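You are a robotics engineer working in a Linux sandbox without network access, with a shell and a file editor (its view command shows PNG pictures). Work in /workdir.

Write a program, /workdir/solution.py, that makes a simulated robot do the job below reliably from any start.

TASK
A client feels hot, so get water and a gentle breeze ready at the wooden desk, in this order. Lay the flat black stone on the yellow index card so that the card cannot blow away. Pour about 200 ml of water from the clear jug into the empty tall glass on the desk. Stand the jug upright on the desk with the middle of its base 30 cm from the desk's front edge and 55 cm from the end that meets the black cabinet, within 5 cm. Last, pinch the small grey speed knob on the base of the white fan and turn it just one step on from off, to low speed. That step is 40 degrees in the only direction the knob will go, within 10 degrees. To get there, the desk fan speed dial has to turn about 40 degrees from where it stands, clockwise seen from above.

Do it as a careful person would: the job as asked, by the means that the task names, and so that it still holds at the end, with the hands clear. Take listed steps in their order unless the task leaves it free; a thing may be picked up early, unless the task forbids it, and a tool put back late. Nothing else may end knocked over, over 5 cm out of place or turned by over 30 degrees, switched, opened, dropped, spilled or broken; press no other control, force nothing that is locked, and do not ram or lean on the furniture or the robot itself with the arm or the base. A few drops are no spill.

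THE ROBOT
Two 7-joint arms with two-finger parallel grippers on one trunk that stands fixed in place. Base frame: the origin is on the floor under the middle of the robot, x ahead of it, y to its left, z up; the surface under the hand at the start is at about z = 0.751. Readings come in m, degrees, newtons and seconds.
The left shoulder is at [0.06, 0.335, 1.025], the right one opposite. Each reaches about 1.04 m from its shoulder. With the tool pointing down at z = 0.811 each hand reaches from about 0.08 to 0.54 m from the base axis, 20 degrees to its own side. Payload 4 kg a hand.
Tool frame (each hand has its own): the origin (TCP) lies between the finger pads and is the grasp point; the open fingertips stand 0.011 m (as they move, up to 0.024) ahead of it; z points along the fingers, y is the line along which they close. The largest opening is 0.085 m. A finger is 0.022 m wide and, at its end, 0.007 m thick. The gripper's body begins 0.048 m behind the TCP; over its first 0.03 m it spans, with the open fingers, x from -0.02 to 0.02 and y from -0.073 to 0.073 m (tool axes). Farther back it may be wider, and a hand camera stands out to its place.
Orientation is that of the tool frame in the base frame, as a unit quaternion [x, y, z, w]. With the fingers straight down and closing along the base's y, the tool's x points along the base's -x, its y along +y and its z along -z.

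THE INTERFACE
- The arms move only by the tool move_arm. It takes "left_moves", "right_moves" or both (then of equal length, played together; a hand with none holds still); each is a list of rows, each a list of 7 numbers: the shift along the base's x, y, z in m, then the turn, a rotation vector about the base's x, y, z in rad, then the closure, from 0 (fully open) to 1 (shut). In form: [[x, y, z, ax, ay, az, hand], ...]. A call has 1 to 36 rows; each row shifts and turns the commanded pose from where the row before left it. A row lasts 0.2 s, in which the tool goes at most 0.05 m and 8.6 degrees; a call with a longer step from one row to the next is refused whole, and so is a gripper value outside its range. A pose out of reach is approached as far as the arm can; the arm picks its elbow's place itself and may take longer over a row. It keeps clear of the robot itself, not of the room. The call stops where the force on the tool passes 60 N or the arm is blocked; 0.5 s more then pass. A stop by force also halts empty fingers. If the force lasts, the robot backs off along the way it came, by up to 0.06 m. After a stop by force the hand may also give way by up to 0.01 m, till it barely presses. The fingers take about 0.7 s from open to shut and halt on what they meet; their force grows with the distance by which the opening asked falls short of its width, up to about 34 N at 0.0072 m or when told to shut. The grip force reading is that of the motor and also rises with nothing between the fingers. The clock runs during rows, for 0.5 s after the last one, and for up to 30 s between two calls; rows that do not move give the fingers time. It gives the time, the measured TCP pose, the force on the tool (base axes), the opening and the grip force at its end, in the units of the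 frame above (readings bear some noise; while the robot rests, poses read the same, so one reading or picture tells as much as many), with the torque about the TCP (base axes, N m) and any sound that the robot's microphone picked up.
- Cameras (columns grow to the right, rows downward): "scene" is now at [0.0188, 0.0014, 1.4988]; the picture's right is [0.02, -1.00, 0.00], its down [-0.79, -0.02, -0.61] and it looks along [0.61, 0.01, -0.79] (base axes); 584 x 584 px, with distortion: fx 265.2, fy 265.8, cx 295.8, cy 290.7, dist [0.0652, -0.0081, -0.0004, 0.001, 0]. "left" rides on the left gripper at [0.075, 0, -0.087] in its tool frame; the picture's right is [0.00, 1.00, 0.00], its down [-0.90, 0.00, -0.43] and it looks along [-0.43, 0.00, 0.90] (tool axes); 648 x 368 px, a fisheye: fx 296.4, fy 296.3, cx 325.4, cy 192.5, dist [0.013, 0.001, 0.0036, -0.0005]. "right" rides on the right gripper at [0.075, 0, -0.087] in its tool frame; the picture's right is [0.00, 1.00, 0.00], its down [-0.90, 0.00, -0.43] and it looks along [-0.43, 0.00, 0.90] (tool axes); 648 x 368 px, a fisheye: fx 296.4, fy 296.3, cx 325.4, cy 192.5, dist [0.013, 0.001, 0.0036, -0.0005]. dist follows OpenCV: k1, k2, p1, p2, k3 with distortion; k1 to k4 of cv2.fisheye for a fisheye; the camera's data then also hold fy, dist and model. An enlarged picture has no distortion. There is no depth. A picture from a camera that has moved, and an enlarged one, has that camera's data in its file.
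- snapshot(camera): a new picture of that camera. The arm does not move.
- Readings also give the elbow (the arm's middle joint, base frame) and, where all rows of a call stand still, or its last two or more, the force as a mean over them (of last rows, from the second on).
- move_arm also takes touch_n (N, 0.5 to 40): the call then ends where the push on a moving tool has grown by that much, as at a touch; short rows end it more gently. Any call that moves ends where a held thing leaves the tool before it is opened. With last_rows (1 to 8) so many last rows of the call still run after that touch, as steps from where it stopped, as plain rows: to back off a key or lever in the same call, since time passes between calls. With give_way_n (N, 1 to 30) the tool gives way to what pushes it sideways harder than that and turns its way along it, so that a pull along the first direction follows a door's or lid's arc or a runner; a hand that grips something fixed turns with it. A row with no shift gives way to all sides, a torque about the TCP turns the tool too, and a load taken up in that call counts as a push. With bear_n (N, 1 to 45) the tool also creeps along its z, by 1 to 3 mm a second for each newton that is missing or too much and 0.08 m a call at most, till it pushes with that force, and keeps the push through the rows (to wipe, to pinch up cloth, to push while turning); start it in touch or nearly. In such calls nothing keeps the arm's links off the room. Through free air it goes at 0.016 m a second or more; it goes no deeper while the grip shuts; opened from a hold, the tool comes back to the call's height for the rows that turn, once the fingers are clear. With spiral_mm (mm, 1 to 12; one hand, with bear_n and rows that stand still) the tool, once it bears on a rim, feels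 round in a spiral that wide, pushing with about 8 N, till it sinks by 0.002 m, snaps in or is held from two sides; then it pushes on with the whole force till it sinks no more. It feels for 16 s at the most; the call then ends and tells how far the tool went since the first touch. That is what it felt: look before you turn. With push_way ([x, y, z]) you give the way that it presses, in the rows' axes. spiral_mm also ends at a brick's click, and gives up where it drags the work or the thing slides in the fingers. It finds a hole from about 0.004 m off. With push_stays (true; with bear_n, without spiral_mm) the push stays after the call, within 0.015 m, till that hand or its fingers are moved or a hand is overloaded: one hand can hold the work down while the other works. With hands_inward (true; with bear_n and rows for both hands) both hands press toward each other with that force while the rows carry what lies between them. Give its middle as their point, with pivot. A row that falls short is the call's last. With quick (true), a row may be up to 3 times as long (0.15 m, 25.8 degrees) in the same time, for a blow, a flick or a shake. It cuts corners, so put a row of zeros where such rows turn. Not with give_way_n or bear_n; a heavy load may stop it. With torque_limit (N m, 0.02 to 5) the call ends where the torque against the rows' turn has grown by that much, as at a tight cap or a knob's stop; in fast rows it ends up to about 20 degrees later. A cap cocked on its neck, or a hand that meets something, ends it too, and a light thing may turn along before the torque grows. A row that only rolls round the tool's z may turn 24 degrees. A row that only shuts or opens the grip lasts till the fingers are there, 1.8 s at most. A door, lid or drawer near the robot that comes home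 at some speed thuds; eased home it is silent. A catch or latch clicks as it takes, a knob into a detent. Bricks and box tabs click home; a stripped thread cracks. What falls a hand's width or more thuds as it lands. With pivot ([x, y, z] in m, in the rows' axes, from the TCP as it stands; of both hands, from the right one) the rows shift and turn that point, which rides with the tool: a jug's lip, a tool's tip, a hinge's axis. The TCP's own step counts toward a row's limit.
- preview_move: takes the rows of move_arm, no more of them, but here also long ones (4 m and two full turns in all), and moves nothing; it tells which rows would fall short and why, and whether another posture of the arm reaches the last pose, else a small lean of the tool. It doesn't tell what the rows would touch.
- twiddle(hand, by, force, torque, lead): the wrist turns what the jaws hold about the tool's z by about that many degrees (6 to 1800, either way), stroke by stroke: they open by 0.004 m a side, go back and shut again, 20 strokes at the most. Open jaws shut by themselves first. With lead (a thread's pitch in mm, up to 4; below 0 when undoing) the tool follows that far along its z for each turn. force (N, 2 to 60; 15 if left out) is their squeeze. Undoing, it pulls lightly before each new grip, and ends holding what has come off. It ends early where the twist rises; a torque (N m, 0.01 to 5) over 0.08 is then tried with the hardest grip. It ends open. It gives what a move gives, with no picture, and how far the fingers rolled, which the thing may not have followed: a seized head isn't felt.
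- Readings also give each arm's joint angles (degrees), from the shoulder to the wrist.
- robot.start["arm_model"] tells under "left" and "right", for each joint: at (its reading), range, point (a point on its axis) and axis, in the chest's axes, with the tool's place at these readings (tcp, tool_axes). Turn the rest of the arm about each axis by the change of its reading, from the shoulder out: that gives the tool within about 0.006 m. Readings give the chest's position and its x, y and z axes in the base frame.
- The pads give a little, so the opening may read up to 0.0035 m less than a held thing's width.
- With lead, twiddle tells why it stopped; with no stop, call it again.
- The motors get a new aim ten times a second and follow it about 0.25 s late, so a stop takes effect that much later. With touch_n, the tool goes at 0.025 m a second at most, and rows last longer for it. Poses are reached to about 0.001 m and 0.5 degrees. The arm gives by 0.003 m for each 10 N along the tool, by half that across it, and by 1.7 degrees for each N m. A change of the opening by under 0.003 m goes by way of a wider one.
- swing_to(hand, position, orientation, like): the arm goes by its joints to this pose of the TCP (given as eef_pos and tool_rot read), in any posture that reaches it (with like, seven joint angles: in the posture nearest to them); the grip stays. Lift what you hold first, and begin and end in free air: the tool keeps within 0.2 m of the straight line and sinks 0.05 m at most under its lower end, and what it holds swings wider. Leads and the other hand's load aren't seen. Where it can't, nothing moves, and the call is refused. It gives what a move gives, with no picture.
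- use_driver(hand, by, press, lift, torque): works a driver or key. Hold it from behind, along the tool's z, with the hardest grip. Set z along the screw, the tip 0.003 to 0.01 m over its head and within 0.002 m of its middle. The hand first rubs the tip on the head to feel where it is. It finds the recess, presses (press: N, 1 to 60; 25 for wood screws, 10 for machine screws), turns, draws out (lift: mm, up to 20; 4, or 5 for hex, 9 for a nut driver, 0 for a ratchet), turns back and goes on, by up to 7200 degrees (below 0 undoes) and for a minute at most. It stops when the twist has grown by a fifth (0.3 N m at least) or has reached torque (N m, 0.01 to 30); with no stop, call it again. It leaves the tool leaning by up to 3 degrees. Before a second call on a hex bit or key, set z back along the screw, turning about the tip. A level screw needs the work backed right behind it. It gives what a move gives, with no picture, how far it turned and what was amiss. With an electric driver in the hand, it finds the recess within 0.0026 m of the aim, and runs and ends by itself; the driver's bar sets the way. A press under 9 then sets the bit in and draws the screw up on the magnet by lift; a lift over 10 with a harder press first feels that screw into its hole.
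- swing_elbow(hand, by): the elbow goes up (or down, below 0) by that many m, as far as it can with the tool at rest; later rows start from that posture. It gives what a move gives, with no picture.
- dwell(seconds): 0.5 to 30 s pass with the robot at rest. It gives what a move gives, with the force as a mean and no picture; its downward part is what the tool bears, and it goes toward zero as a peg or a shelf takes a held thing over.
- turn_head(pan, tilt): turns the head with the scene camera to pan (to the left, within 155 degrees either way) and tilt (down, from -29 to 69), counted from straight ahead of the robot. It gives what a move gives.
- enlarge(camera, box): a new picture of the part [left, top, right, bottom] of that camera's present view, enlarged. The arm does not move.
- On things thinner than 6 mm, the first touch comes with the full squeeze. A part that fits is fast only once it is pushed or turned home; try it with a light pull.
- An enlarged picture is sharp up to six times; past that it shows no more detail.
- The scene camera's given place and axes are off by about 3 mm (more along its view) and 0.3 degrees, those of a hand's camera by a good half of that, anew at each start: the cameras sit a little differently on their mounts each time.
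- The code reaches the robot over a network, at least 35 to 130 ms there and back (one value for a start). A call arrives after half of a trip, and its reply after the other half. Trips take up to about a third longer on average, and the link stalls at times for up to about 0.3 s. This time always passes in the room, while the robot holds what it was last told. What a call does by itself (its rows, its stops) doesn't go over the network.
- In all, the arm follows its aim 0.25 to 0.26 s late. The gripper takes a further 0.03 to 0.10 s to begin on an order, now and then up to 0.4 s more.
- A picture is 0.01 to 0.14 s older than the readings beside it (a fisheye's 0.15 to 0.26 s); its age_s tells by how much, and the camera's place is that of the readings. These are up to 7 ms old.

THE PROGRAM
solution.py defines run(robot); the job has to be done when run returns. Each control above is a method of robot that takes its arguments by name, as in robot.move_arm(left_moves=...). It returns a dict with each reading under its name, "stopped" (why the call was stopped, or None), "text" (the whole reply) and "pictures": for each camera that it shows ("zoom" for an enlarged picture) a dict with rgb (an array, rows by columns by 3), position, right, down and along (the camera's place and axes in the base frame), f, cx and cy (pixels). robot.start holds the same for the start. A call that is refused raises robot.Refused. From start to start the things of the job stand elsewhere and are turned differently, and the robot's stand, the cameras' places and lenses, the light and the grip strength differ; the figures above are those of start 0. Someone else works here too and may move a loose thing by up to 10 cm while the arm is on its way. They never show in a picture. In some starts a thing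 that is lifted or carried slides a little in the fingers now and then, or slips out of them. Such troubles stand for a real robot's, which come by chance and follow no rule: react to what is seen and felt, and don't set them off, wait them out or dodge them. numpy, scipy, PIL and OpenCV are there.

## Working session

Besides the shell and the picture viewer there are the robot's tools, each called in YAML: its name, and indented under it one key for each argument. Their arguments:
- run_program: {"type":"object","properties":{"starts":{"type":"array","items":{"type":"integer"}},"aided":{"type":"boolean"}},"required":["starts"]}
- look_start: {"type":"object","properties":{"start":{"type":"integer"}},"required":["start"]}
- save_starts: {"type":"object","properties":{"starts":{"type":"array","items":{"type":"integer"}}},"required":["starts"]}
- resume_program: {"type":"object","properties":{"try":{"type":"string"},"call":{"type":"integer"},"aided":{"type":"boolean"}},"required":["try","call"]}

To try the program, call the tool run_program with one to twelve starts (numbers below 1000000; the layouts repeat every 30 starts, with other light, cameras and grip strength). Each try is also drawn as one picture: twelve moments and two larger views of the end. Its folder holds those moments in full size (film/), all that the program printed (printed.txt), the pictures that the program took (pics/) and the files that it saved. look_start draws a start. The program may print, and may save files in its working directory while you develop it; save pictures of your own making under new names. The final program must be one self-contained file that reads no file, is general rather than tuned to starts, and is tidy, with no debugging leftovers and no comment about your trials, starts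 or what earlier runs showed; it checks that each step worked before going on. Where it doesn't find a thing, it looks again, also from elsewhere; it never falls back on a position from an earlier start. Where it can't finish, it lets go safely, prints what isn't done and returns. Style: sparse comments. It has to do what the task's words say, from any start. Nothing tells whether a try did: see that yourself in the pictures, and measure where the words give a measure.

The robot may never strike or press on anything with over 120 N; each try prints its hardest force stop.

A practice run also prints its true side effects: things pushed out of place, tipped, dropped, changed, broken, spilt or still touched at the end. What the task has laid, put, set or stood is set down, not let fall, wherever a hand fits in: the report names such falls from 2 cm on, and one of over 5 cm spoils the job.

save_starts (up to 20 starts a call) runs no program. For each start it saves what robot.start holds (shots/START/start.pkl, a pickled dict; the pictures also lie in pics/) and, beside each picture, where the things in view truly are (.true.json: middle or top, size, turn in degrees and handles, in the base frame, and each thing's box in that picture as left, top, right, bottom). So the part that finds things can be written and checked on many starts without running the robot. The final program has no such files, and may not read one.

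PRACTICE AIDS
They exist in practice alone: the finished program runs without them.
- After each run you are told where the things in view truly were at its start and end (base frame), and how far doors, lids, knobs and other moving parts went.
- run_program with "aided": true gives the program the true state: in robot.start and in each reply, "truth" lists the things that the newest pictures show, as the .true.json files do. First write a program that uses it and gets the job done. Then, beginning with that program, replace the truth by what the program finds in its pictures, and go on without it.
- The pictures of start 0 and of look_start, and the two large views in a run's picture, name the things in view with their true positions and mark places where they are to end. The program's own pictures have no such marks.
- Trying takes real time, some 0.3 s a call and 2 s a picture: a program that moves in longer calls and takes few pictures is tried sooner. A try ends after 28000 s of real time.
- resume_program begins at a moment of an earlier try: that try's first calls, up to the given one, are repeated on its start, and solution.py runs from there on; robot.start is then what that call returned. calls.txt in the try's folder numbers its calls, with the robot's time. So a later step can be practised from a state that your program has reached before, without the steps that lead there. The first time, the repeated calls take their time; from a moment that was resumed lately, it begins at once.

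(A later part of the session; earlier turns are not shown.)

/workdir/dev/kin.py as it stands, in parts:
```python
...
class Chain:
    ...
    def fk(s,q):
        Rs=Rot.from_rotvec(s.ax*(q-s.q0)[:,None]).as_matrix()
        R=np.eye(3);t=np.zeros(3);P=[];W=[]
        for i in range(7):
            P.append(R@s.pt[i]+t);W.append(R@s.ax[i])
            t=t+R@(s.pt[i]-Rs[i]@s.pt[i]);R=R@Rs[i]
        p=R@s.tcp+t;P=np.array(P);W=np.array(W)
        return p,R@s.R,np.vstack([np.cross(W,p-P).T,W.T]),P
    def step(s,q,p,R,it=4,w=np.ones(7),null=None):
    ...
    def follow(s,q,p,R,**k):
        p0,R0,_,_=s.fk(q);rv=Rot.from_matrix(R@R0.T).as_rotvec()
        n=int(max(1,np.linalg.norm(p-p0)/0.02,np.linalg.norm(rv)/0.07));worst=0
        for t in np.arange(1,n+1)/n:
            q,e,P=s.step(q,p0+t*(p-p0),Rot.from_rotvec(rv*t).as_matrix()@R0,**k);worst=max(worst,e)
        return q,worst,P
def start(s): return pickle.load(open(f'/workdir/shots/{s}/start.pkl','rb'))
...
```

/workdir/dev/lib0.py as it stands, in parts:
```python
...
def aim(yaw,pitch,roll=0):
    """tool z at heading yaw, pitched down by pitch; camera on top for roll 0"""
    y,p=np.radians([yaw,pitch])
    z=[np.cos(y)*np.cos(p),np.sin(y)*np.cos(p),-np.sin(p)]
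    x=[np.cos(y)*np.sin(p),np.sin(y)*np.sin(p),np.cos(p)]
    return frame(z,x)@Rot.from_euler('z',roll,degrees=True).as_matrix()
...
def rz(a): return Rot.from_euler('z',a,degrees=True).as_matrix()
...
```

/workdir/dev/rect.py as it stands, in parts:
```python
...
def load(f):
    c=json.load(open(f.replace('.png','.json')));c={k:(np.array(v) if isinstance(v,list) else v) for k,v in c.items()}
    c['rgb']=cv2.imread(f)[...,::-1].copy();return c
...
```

View /workdir/dev/a.png

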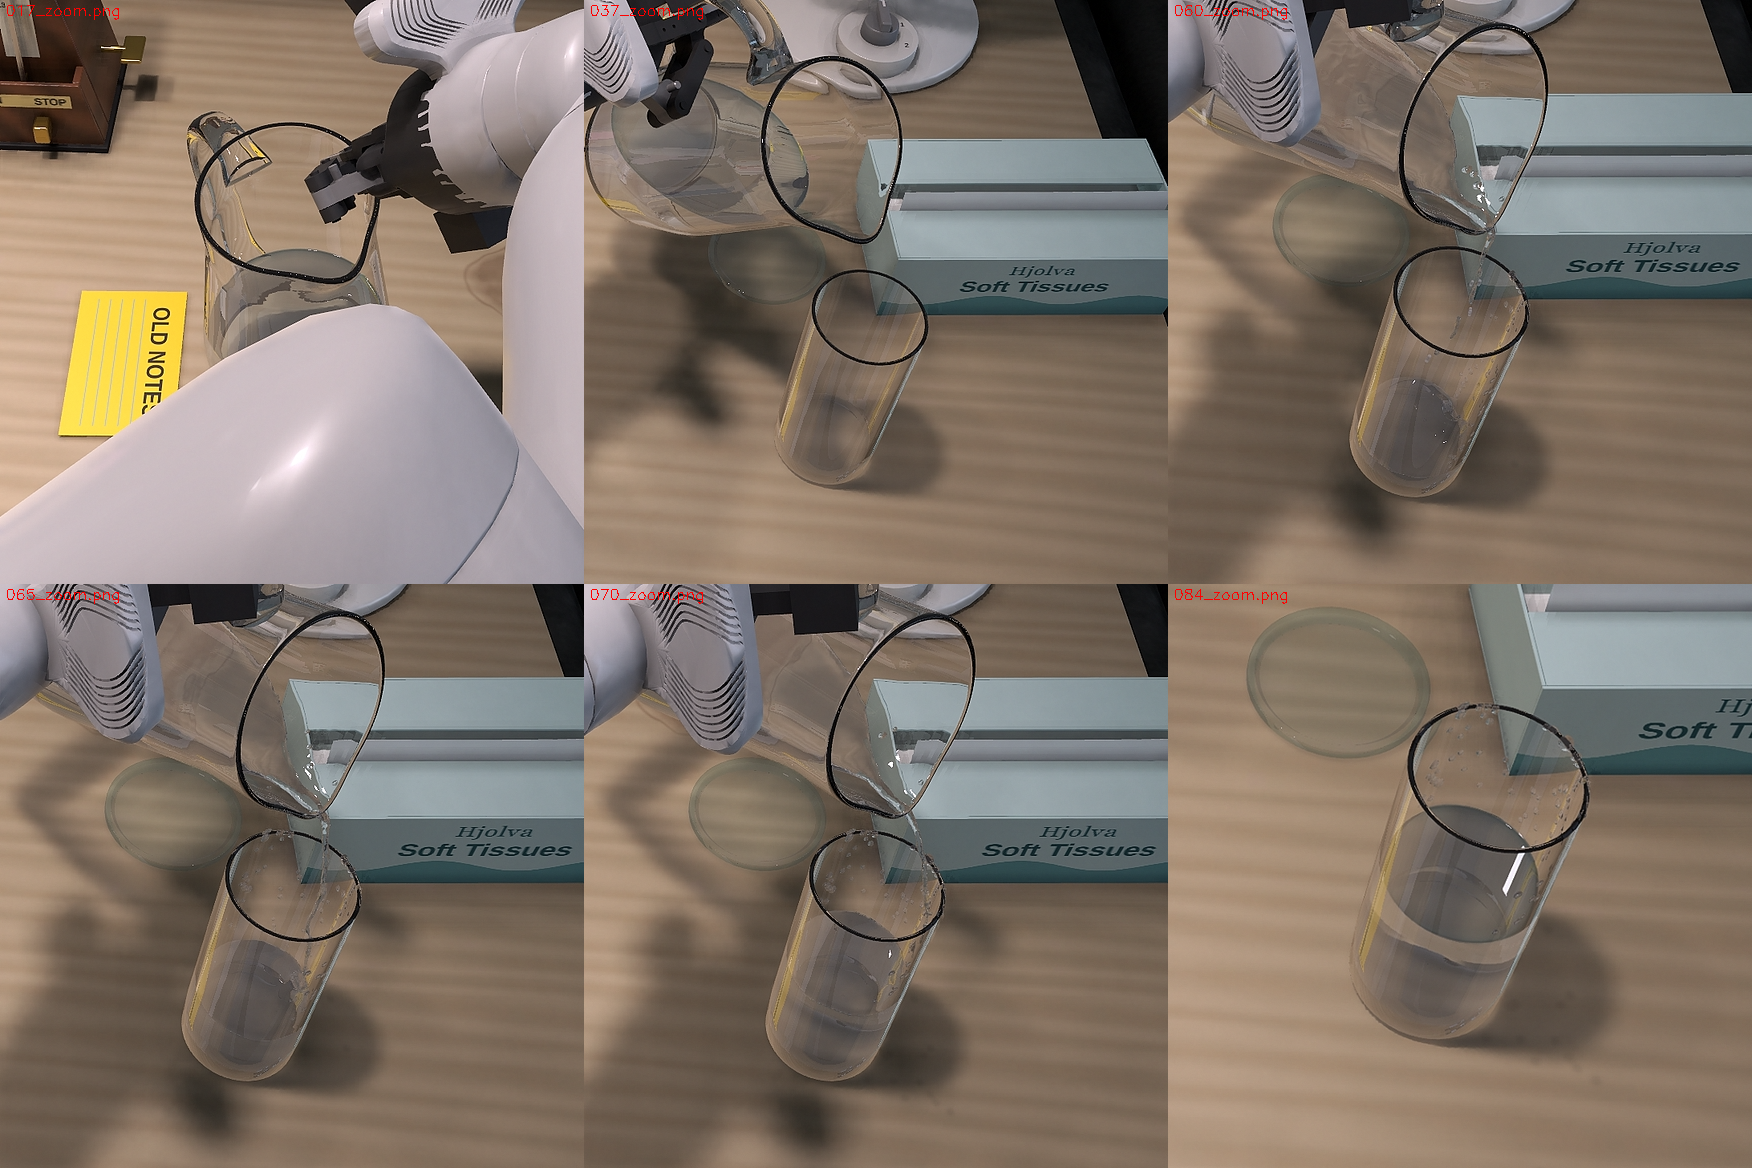

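View /workdir/dev/b.png

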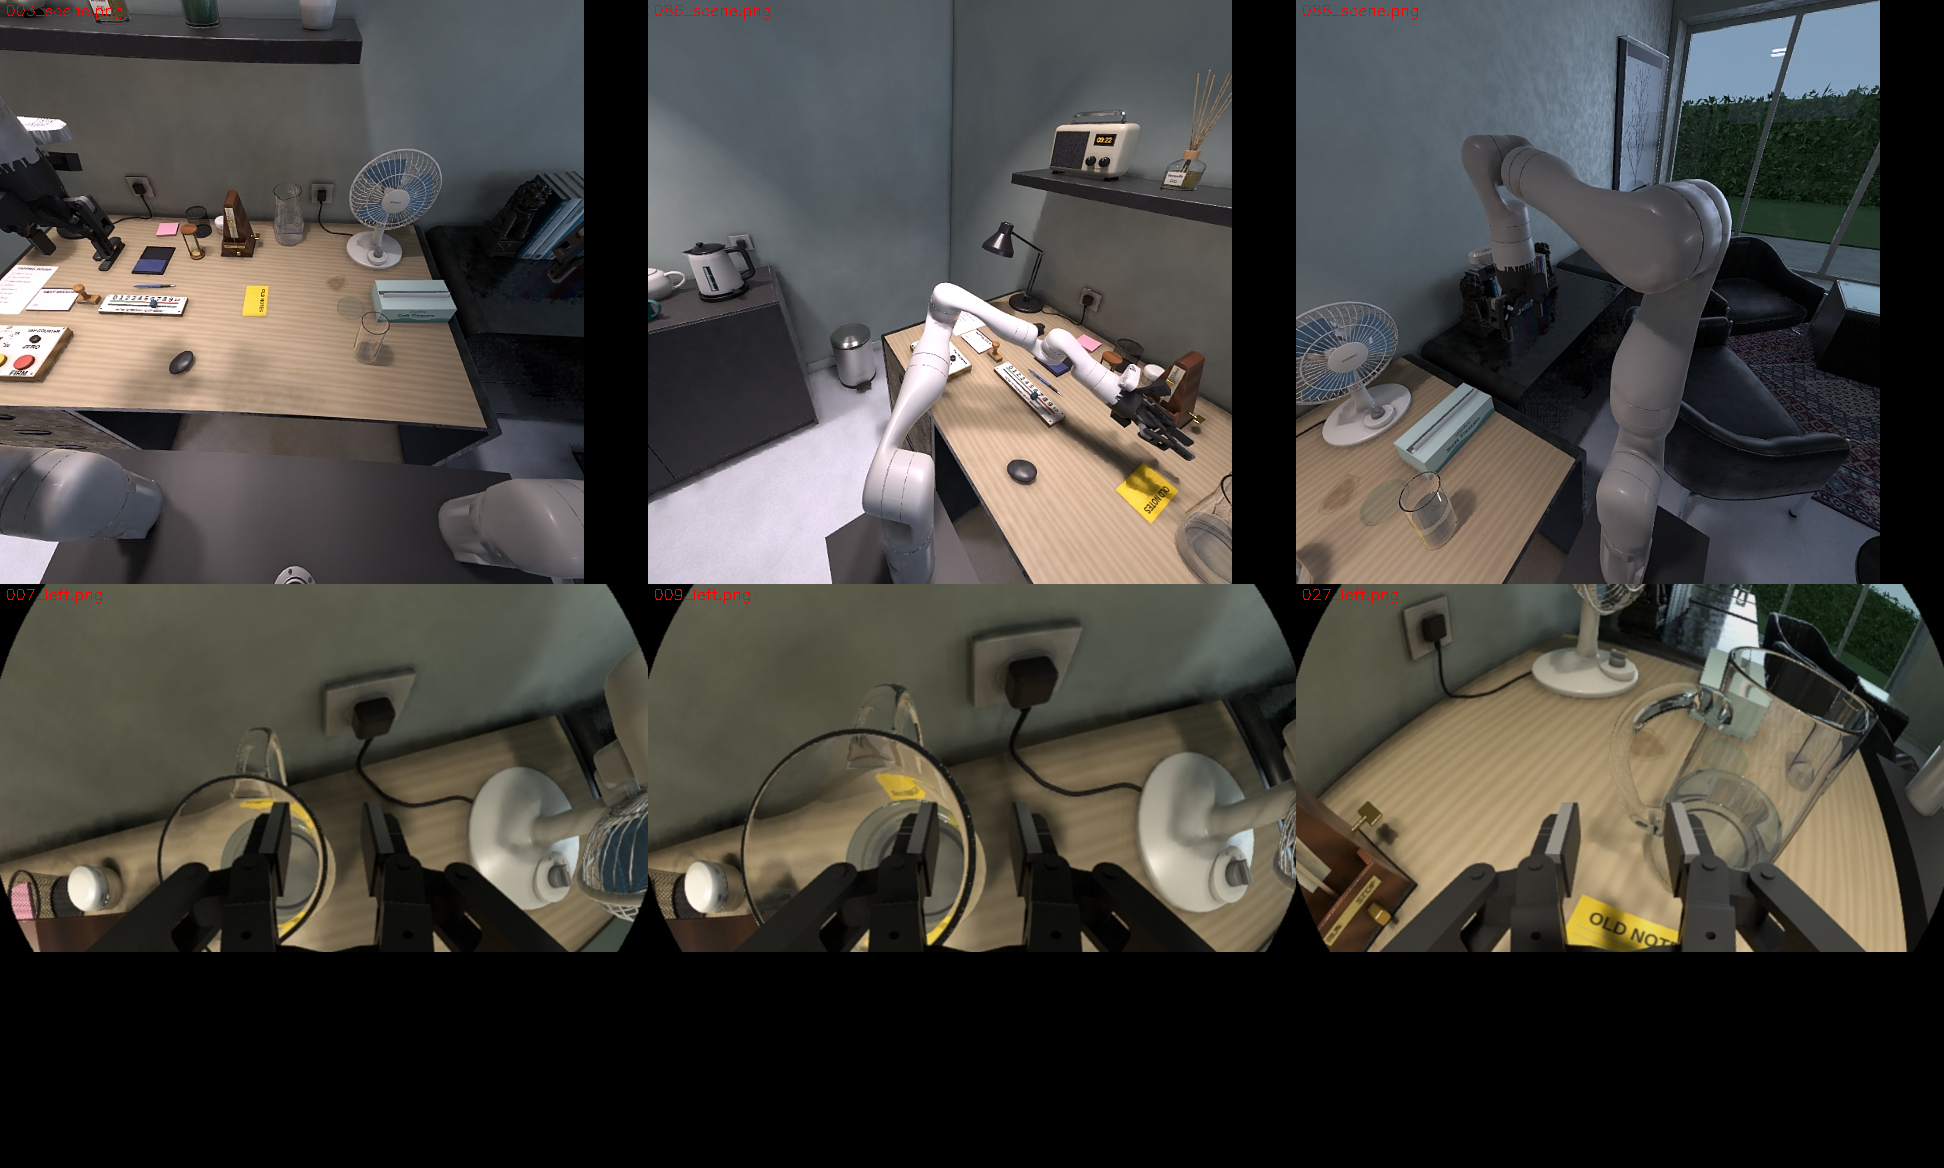

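```bash
cd /workdir; cat > dev/tq.py <<'E'
from kin import *
np.set_printoptions(precision=1,suppress=True,linewidth=160)
def torque(c,q,F,T=np.zeros(3)):
    p,R,J,P=c.fk(q);W=J[3:].T
    s,e,w=P[1],P[3],P[5]
    ms=[(1.16,s+(e-s)*0.24,1),(1.16,s+(e-s)*0.78,2),(0.93,e+(w-e)*0.24,3),(0.68,e+(w-e)*0.87,4),(0.68,w+R[:,2]*0.045,5),(0.5,w+R[:,2]*0.135,6),(1.05,w+R[:,2]*0.22,6)]
    t=J[:3].T@F+J[3:].T@T
    for m,x,k in ms:
        for i in range(k+1): t[i]+=W[i]@np.cross(x-P[i],[0,0,-9.81*m])
    return t
if __name__=='__main__':
    c=Chain(start(11),'left')
    L=pickle.load(open('runs/008_start11/log.pkl','rb'))
    for n,k,o,w,_ in L[:30]:
        if 'left_joint angles' in o:
            print(n,o['left_eef_pos'],o['left_ft_force'],torque(c,np.radians(o['left_joint angles']),np.array(o['left_ft_force']),np.array(o['left_ft_torque'])))
    print(L[8][2]['text'][:600])
    print({k for n,_,o,w,_ in L for k in o})
    for n,k,o,w,_ in L:
        for l in o['text'].split('\n'):
            if not any(l.startswith(a) for a in ('left','right','clock','chest','head')): print(n,l)
E
python3 dev/tq.py
```

```text
move_arm [0.3541, 0.3686, 1.1935] [-0.4, 0.8, 0.0] [-0.2  8.3  0.3  9.3  0.3  0.1  0. ]
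move_arm [0.6506, 0.1197, 1.0991] [0.6, 0.2, 0.6] [-0.2 16.4  0.2 10.6 -0.1  2.   0. ]
move_arm [0.9329, 0.0289, 1.0047] [0.0, 0.5, 1.0] [-0.4 30.1  0.5 11.1 -0.   2.2  0. ]
move_arm [0.9332, 0.0285, 0.9479] [0.7, -0.7, 2.8] [ 0.4 28.4  0.1 10.1 -0.1  1.6  0.1]
move_arm [0.9349, 0.0344, 0.9484] [2.9, 4.8, 3.7] [-4.9 27.7  2.7  9.8  1.3  1.6  0.3]
move_arm [0.9337, 0.0342, 0.9486] [3.2, 2.7, -4.0] [-3.  34.5  1.9 13.4  0.9  2.8  0.5]
move_arm [0.9317, 0.0339, 0.9489] [4.8, 2.3, -4.3] [-3.2 34.8  2.  13.2  1.   2.4  0.5]
move_arm [0.7792, 0.0096, 0.9557] [0.1, -1.2, -12.7] [ 0.9 35.1 -2.6 16.6 -1.   4.7 -0.3]
move_arm [0.5797, 0.0079, 0.9744] [0.3, 0.5, -15.6] [ -0.3  26.9 -12.4  11.2  -5.2   0.7  -0.3]
move_arm [0.5832, 0.004, 0.9627] [3.5, -3.8, 11.5] [ 0.8 15.5 -4.1  1.7 -0.7 -1.6 -0.2]
move_arm [0.5843, 0.0002, 0.9657] [-0.2, -3.5, -1.8] [ 2.  22.  -9.1  6.  -2.8 -0.3  0.1]
move_arm [0.5795, 0.008, 1.0355] [-0.1, -0.6, 0.0] [ 0.3 20.7 -6.9  7.6 -2.2  0.4 -0. ]
move_arm [0.5, 0.2514, 1.1177] [0.6, 0.0, 0.3] [-0.   5.  -2.6  9.4 -1.7  0.3  0. ]
swing_to [0.6444, 0.1664, 1.0444] [-0.2, -0.2, -0.5] [ 0.1 17.8 10.9  5.   1.7  0.5 -0. ]
move_arm [0.6437, 0.1672, 0.9156] [0.2, -0.2, 0.8] [ 0.1 18.3 11.1  1.5  1.2 -0.1  0. ]
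move_arm [0.6768, 0.0776, 0.8791] [-0.5, -1.0, 0.0] [ 0.7 20.2 11.7  1.8  0.9  0.2  0. ]
move_arm [0.6769, 0.0776, 0.8799] [1.1, -0.8, -0.6] [ 0.2 20.4 12.   0.9  0.7 -0.2 -0.2]
move_arm [0.6759, 0.0781, 0.9418] [0.6, -0.2, -14.9] [ 0.  23.6 19.7  3.8  3.5 -0.   1.1]
dwell [0.676, 0.0782, 0.9417] [-0.3, 0.0, -15.4] [ 0.1 23.8 20.   4.2  3.6  0.2  1.2]
move_arm [0.6302, -0.0405, 0.9815] [-0.3, 0.2, -14.9] [-0.  23.1 17.   8.6 -2.6  2.8  0.6]
move_arm [0.5898, -0.0677, 1.0185] [-0.4, -0.2, -14.9] [ 0.3 23.5 12.3 11.4 -3.7  5.1  0.4]
dwell [0.5898, -0.0678, 1.0186] [-0.6, 0.1, -16.5] [ 0.2 24.3 12.9 12.  -4.1  5.4  0.3]
move_arm [0.5759, -0.0779, 1.0233] [0.5, 0.7, -15.7] [-0.6 24.5 11.9 11.5 -4.4  5.4  0.2]
clock: 16.5
left_eef_pos: [0.9337, 0.0342, 0.9486]
left_tool_rot: [0.915, -0.134, 0.377, 0.045]
left_ft_force: [3.2, 2.7, -4.0]
left_ft_torque: [0.39, -0.05, -0.31]
left_opening: 0.0127
left_gripper_force: 29.8
left_joint angles: [19.9, 68.3, 1.2, 23.7, 3.1, 43.5, -4.6]
left_elbow: [0.4277, 0.2049, 1.1815]
right_eef_pos: [0.354, -0.4291, 1.175]
right_tool_rot: [1.0, 0.01, -0.001, 0.001]
right_ft_force: [0.2, 0.5, -0.2]
right_ft_torque: [-0.03, 0.0, 0.02]
right_opening: 0.0851
right_gripper_force: 0.1
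right_joint angles: [5.0, -0.9, 23.4, 83.7, 0.5, 97.2, 19.6]
right_elbow: [0.0573, -0.3371, 1.
{'right_mean force', 'chest axes', 'right_eef_pos', 'clock', 'left_tool_rot', 'left_ft_force', '4.88 times; it has an f, cx and cy of its own', 'head pan, tilt', 'taken', "left joints allow a turn about the tool's z of", '4.91 times; it has an f, cx and cy of its own', 'left_elbow', "right joints allow a turn about the tool's z of", 'stopped', '4.20 times; it has an f, cx and cy of its own', 'right_ft_force', 'chest position', 'left_gripper_force', 'right_ft_torque', 'left_opening', 'left_eef_pos', 'left_mean force', 'truth', 'right_tool_rot', 'left_ft_torque', 'right_opening', '6.56 times; it has an f, cx and cy of its own', 'right_gripper_force', 'right_elbow', 'left_joint angles', 'right_joint angles', 'text'}
snapshot taken
snapshot taken
snapshot taken
enlarge 4.88 times; it has an f, cx and cy of its own
snapshot taken
snapshot taken
enlarge 4.20 times; it has an f, cx and cy of its own
enlarge 4.91 times; it has an f, cx and cy of its own
enlarge 4.91 times; it has an f, cx and cy of its own
enlarge 4.91 times; it has an f, cx and cy of its own
enlarge 6.56 times; it has an f, cx and cy of its own
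snapshot taken
snapshot taken
```

```bash
cd /workdir; cat > dev/chk.py <<'E'
from kin import *
from tq import torque
np.set_printoptions(precision=2,suppress=True,linewidth=160)
st=start(11);c=Chain(st,'left')
for p,R in (([0.33,0.42,1.15],aim(-20,80)),([0.36,0.42,1.12],aim(-30,60)),([0.30,0.45,1.12],aim(0,90))):
  for q0 in ([-60,30,-80,100,20,60,20],[-70,50,-80,110,40,70,0],[-80,45,-90,110,40,90,0]):
    q,e,P=c.step(np.radians(q0),np.array(p),R,it=40);print(p,np.degrees(q).round(0),round(e,4),P[3],P[5])
c=Chain(st,'right');q=c.q0.copy()
for p,R in ((c.tcp+[-0.05,-0.2,0],rz(-80)@c.R),([0.2,-0.6,1.2],aim(20,90)),([0.45,-0.3,1.1],aim(0,50)),([0.75,-0.26,0.82],aim(0,35)),([0.75,-0.26,0.82],aim(-40,35))):
    q,e,P=c.follow(q,np.array(p),R);print(p,np.degrees(q).round(0),round(e,4),P[3],P[5])
E
python3 dev/chk.py
```

```text
[0.33, 0.42, 1.15] [-121.   22. -123.   95.   16.   87.   18.] 0.0 [-0.03  0.46  1.42] [0.28 0.44 1.45]
[0.33, 0.42, 1.15] [-108.   30. -123.   95.   24.   91.    6.] 0.0 [-0.02  0.52  1.39] [0.28 0.44 1.45]
[0.33, 0.42, 1.15] [-104.   32. -124.   95.   27.   93.    2.] 0.0 [-0.01  0.54  1.38] [0.28 0.44 1.45]
[0.36, 0.42, 1.12] [-124.   36. -123.  108.   15.   66.   29.] 0.0 [-0.09  0.52  1.37] [0.23 0.5  1.39]
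[0.36, 0.42, 1.12] [-113.   45. -127.  108.   28.   71.   13.] 0.0 [-0.07  0.59  1.33] [0.23 0.5  1.39]
[0.36, 0.42, 1.12] [-108.   48. -129.  108.   32.   74.    7.] 0.0 [-0.05  0.62  1.31] [0.23 0.5  1.39]
[0.3, 0.45, 1.12] [-123.   16. -115.   97.   14.   89.    8.] 0.0 [-0.01  0.41  1.43] [0.3  0.45 1.43]
[0.3, 0.45, 1.12] [-111.   24. -114.   97.   22.   93.   -5.] 0.0 [-0.01  0.48  1.41] [0.3  0.45 1.43]
[0.3, 0.45, 1.12] [-107.   27. -115.   97.   25.   95.   -9.] 0.0 [-0.01  0.51  1.4 ] [0.3  0.45 1.43]
[ 0.3  -0.33  1.18] [ 18. -10.  14.  91.   2.  98.  96.] 0.0 [-0.01 -0.36  1.44] [ 0.3  -0.33  1.48]
[0.2, -0.6, 1.2] [-10.  -3.  50.  80.   2. 102.  81.] 0.0 [ 0.04 -0.33  1.45] [ 0.2  -0.6   1.51]
[0.45, -0.3, 1.1] [ -9. -15. -13. 122.  -1.  33.  -4.] 0.0 [-0.05 -0.32  1.43] [ 0.25 -0.3   1.34]
[0.75, -0.26, 0.82] [  -9.   55.  -27.  107.  152.   41. -143.] 0.0 [ 0.4  -0.39  1.27] [ 0.5  -0.26  1.  ]
[0.75, -0.26, 0.82] [  13.   61.  -22.   84.   97.   63. -132.] 0.0 [ 0.42 -0.26  1.23] [ 0.56 -0.1   1.  ]
```

```bash
cd /workdir; ls; ls dev runs shots; cat dev/lib0.py; cat solution.py
```

```text
dev
pics
runs
shots
solution.py
start0
dev:
__pycache__
a.png
b.png
chk.py
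g.py
kin.py
lib0.py
m0.png
m1.png
mm.py
mock0.py
mont.py
rect.py
t2.py
tm.py
tq.py
truth.py

runs:
002_start11
003_start5
004_start5
005_start0
006_start7
007_start11
008_start11

shots:
0
1
10
11
12
13
14
15
16
17
18
19
2
3
4
5
6
7
8
9
import numpy as np, cv2, pickle, os
from scipy.spatial.transform import Rotation as Rot
def unit(v):
    v=np.asarray(v,float);return v/np.linalg.norm(v)
def frame(z,x):
    z=unit(z);x=np.asarray(x,float);x=unit(x-z*(x@z));return np.column_stack([x,np.cross(z,x),z])
def aim(yaw,pitch,roll=0):
    """tool z at heading yaw, pitched down by pitch; camera on top for roll 0"""
    y,p=np.radians([yaw,pitch])
    z=[np.cos(y)*np.cos(p),np.sin(y)*np.cos(p),-np.sin(p)]
    x=[np.cos(y)*np.sin(p),np.sin(y)*np.sin(p),np.cos(p)]
    return frame(z,x)@Rot.from_euler('z',roll,degrees=True).as_matrix()
class Bot:
    def __init__(s,robot):
        s.r=robot;s.last=robot.start;s.grip={'left':0.,'right':0.};s.cmd={h:s.pose(h) for h in s.grip}
    def pose(s,h): return np.array(s.last[h+'_eef_pos']),Rot.from_quat(s.last[h+'_tool_rot']).as_matrix()
    def rows(s,h,p,R,v=0.04,w=7.5):
        p0,R0=s.cmd[h]
        d=np.asarray(p)-p0;rv=Rot.from_matrix(R@R0.T).as_rotvec()
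        n=int(max(1,np.ceil(np.linalg.norm(d)/v),np.ceil(np.degrees(np.linalg.norm(rv))/w)))
        return [[*(d/n),*(rv/n),s.grip[h]]]*n
    def go(s,h,p,R,v=0.04,w=7.5,**k):
        rows=s.rows(h,p,R,v,w)
        for i in range(0,len(rows),36):
            s.last=s.r.move_arm(**{h+'_moves':[list(map(float,r)) for r in rows[i:i+36]]},**k)
            if s.last['stopped']: print('STOPPED',s.last['stopped']);s.cmd[h]=s.pose(h);return s.last
        s.cmd[h]=(np.array(p,float),R)
        return s.last
    def swing(s,h,p,R,**k):
        s.last=s.r.swing_to(hand=h,position=list(map(float,p)),orientation=Rot.from_matrix(R).as_quat().tolist(),**k);s.cmd[h]=(np.array(p,float),R);return s.last
def project(c,P):
    P=np.asarray(P,float)-c['position']
    x,y,z=P@c['right'],P@c['down'],P@c['along']
    m=c.get('model');d=c.get('dist')
    if m=='fisheye':
        r=np.hypot(x,y)+1e-12;t=np.arctan2(r,z);t2=t*t
        td=t*(1+t2*(d[0]+t2*(d[1]+t2*(d[2]+t2*d[3]))));a,b=x/r*td,y/r*td
    else:
        a,b=x/z,y/z
        if m=='radial':
            r2=a*a+b*b;k=1+r2*(d[0]+r2*(d[1]+r2*d[4]))
            a,b=a*k+2*d[2]*a*b+d[3]*(r2+2*a*a),b*k+d[2]*(r2+2*b*b)+2*d[3]*a*b
    return np.stack([c['f']*a+c['cx'],c.get('fy',c['f'])*b+c['cy']],-1)
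def turn_z(b,h,deg):
    n=int(np.ceil(abs(deg)/20))
    b.last=b.r.move_arm(**{h+'_moves':[[0,0,0,0,0,float(np.radians(deg)/n),b.grip[h]]]*n})
    b.cmd[h]=(b.cmd[h][0],Rot.from_euler('z',deg,degrees=True).as_matrix()@b.cmd[h][1])
def setgrip(b,h,g,n=1):
    b.grip[h]=g
    b.last=b.r.move_arm(**{h+'_moves':[[0,0,0,0,0,0,g]]*n});return b.last
def tr(r): return {t['name']:t for t in r['truth']}
def show(b,h,tag,name='water jug',q=False):
    r=b.last;j=tr(r).get(name,{})
    print(tag,r['stopped'],'p',r[h+'_eef_pos'],'F',r.get(h+'_mean force',r[h+'_ft_force']),'T',r[h+'_ft_torque'],'o',r[h+'_opening'],r[h+'_gripper_force'],*(['q',r[h+'_joint angles'],'el',r[h+'_elbow']] if q else []),'|',j.get('centre'),j.get('yaw'),j.get('tilt'),j.get('handles'),[ (k,v) for k,v in r.items() if 'sound' in k or 'hear' in k])
def zoom(b,P,w,cam='scene'):
    c=b.r.snapshot(camera=cam)['pictures'][cam] if cam!='scene' or not hasattr(b,'sc') else b.sc
    if cam=='scene': b.sc=c
    u,v=project(c,P)
    return b.r.enlarge(camera=cam,box=[int(u-w),int(v-w),int(u+w),int(v+w)])['pictures']['zoom']
def jugpose(r):
    j=tr(r)['water jug'];a=np.radians(j['yaw']);d=np.array([np.cos(a),np.sin(a),0])
    return np.array([*j['centre'][:2],0.751])-0.023*d,d,j['yaw']

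def settle(b,h,p,R,sq=0.6):
    """lower until the desk bears the load"""
    p0,R0=b.cmd[h]
    b.go(h,p,R,v=0.003,w=1)
import time
class Timed:
    def __init__(s,r):
        s.r=r;s.start=r.start;s.Refused=r.Refused;s.log=[];s.clock=0
    def __getattr__(s,n):
        f=getattr(s.r,n)
        def g(**k):
            t=time.time();o=f(**k)
            c=o.get('clock',s.clock)
            s.log.append((n,k,{a:v for a,v in o.items() if a!='pictures'},time.time()-t,c-s.clock));s.clock=c
            pickle.dump(s.log,open('log.pkl','wb'));return o
        return g
def dirv(a): return np.array([np.cos(np.radians(a)),np.sin(np.radians(a)),0])
def rz(a): return Rot.from_euler('z',a,degrees=True).as_matrix()
UP=np.array([0,0,1.])
import sys,os
sys.path.insert(0,'/workdir/dev')
from lib0 import *
def run(robot):
    robot=Timed(robot)
    b=Bot(robot);h='left'
    G=np.array(tr(robot.start)['tall glass']['centre']);G[2]=0.909
    b.last=robot.move_arm(left_moves=[[0,0.01,0,0,0,0.13,0]]*24,right_moves=[[0,-0.0125,0,0,0,-0.13,0]]*24);b.cmd={k:b.pose(k) for k in b.cmd}
    show(b,h,'park',q=True);show(b,'right','park',q=True)
    b.last=robot.snapshot(camera='scene');b.sc=b.last['pictures']['scene']
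    o,d,yaw=jugpose(b.last)
    R=aim(-16,45);p=o+0.0485*dirv(-106)+[0,0,0.21-0.016]
    b.grip[h]=0.62
    b.go(h,[0.65,0.12,1.1],R);show(b,h,'via',q=True)
    b.go(h,p+[0,0,0.06],R);show(b,h,'pre',q=True)
    robot.snapshot(camera=h)
    b.go(h,p,R,v=0.01);show(b,h,'at',q=True)
    robot.snapshot(camera=h)
    setgrip(b,h,1.0);show(b,h,'shut')
    for dz in (0.012,0.03):
        b.go(h,p+[0,0,dz],R,v=0.004);show(b,h,'up')
    S=np.array([0.55,0.047,0.751]);Q=rz(55)
    b.go(h,p+[-0.15,-0.02,0.03],R,v=0.02);show(b,h,'carry',q=True)
    p2=S+Q@(p-o);R2=Q@R
    b.go(h,p2+[0,0,0.03],R2,v=0.02,w=4);show(b,h,'carry',q=True)
    zoom(b,S+[0,0,0.14],60)
    b.go(h,p2+[0,0,0.003],R2,v=0.004);show(b,h,'down')
    setgrip(b,h,0.62);show(b,h,'open')
    b.go(h,p2+[0,0,0.09],R2,v=0.02);show(b,h,'off',q=True)
    b.last=robot.snapshot(camera='scene')
    o,d,yaw=jugpose(b.last)
    t=np.array([-d[1],d[0],0])
    R=Rot.from_rotvec(t*np.radians(8)).as_matrix()@aim(yaw-90,20);p=o+0.1015*d+[0,0,0.13]-0.002*t
    b.grip[h]=0.55
    b.go(h,[0.5,0.25,1.12],R2);show(b,h,'via0',q=True);b.swing(h,p-0.1*R[:,2]+[0,0,0.13],R,like=[-55,50,-78,120,-14,2,70]);show(b,h,'via',q=True)
    b.go(h,p-0.1*R[:,2],R);show(b,h,'pre',q=True)
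    robot.snapshot(camera=h)
    b.go(h,p,R,v=0.01);show(b,h,'at')
    setgrip(b,h,1.0);show(b,h,'shut')
    b.go(h,p+[0,0,0.06],R,v=0.006);show(b,h,'up')
    b.last=robot.dwell(seconds=6);show(b,h,'dwell')
    lip=o-0.063*d+[0,0,0.21]
    s=dirv(-145);Q=rz(np.degrees(np.arctan2(s[1],s[0]))-yaw-180)
    ax=np.cross(UP,s)
    def at(tilt,back,up):
        T=Rot.from_rotvec(ax*np.radians(tilt)).as_matrix()@Q
        return G-back*s+[0,0,up]+T@(p-lip),T@R
    b.go(h,*at(20,0.06,0.09),v=0.015,w=3);show(b,h,'t20',q=True)
    b.go(h,*at(45,0.02,0.05),v=0.015,w=3);show(b,h,'t45',q=True)
    zoom(b,G+[0,0,0.02],70)
    b.last=robot.dwell(seconds=6);show(b,h,'dwell');W0=b.last['left_mean force'][2]
    for tilt in range(52,100,3):
        b.go(h,*at(tilt,0.012,0.035),v=0.01,w=1);show(b,h,f't{tilt}')
        if b.last['stopped']: break
        b.last=robot.dwell(seconds=3);show(b,h,'  dwell');W=b.last['left_mean force'][2]
        if W-W0>0.3:
            zoom(b,G+[0,0,0.0],60)
            b.last=robot.dwell(seconds=3);show(b,h,'  dwell');W=b.last['left_mean force'][2]
        if W-W0>1.75: break
    show(b,h,'end',q=True);print(tr(b.last)['tall glass'],tr(b.last)['water jug'])
    b.go(h,*at(45,0.02,0.05),v=0.015,w=3);show(b,h,'t45',q=True)
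    b.last=robot.dwell(seconds=6);show(b,h,'dwell')
    b.go(h,*at(20,0.06,0.09),v=0.015,w=3);show(b,h,'t20',q=True)
    b.go(h,p+[0,0,0.06],R,v=0.015,w=3);show(b,h,'up')
    for dz in (0.03,0.015,0.005):
        b.go(h,p+[0,0,dz],R,v=0.004);show(b,h,'down')
    setgrip(b,h,0.55);show(b,h,'open')
    b.go(h,p-0.1*R[:,2],R,v=0.02);show(b,h,'off')
    zoom(b,G-[0,0,0.08],45)
    for pan in (60,-60):
        robot.turn_head(pan=pan,tilt=30);robot.snapshot(camera='scene')
```

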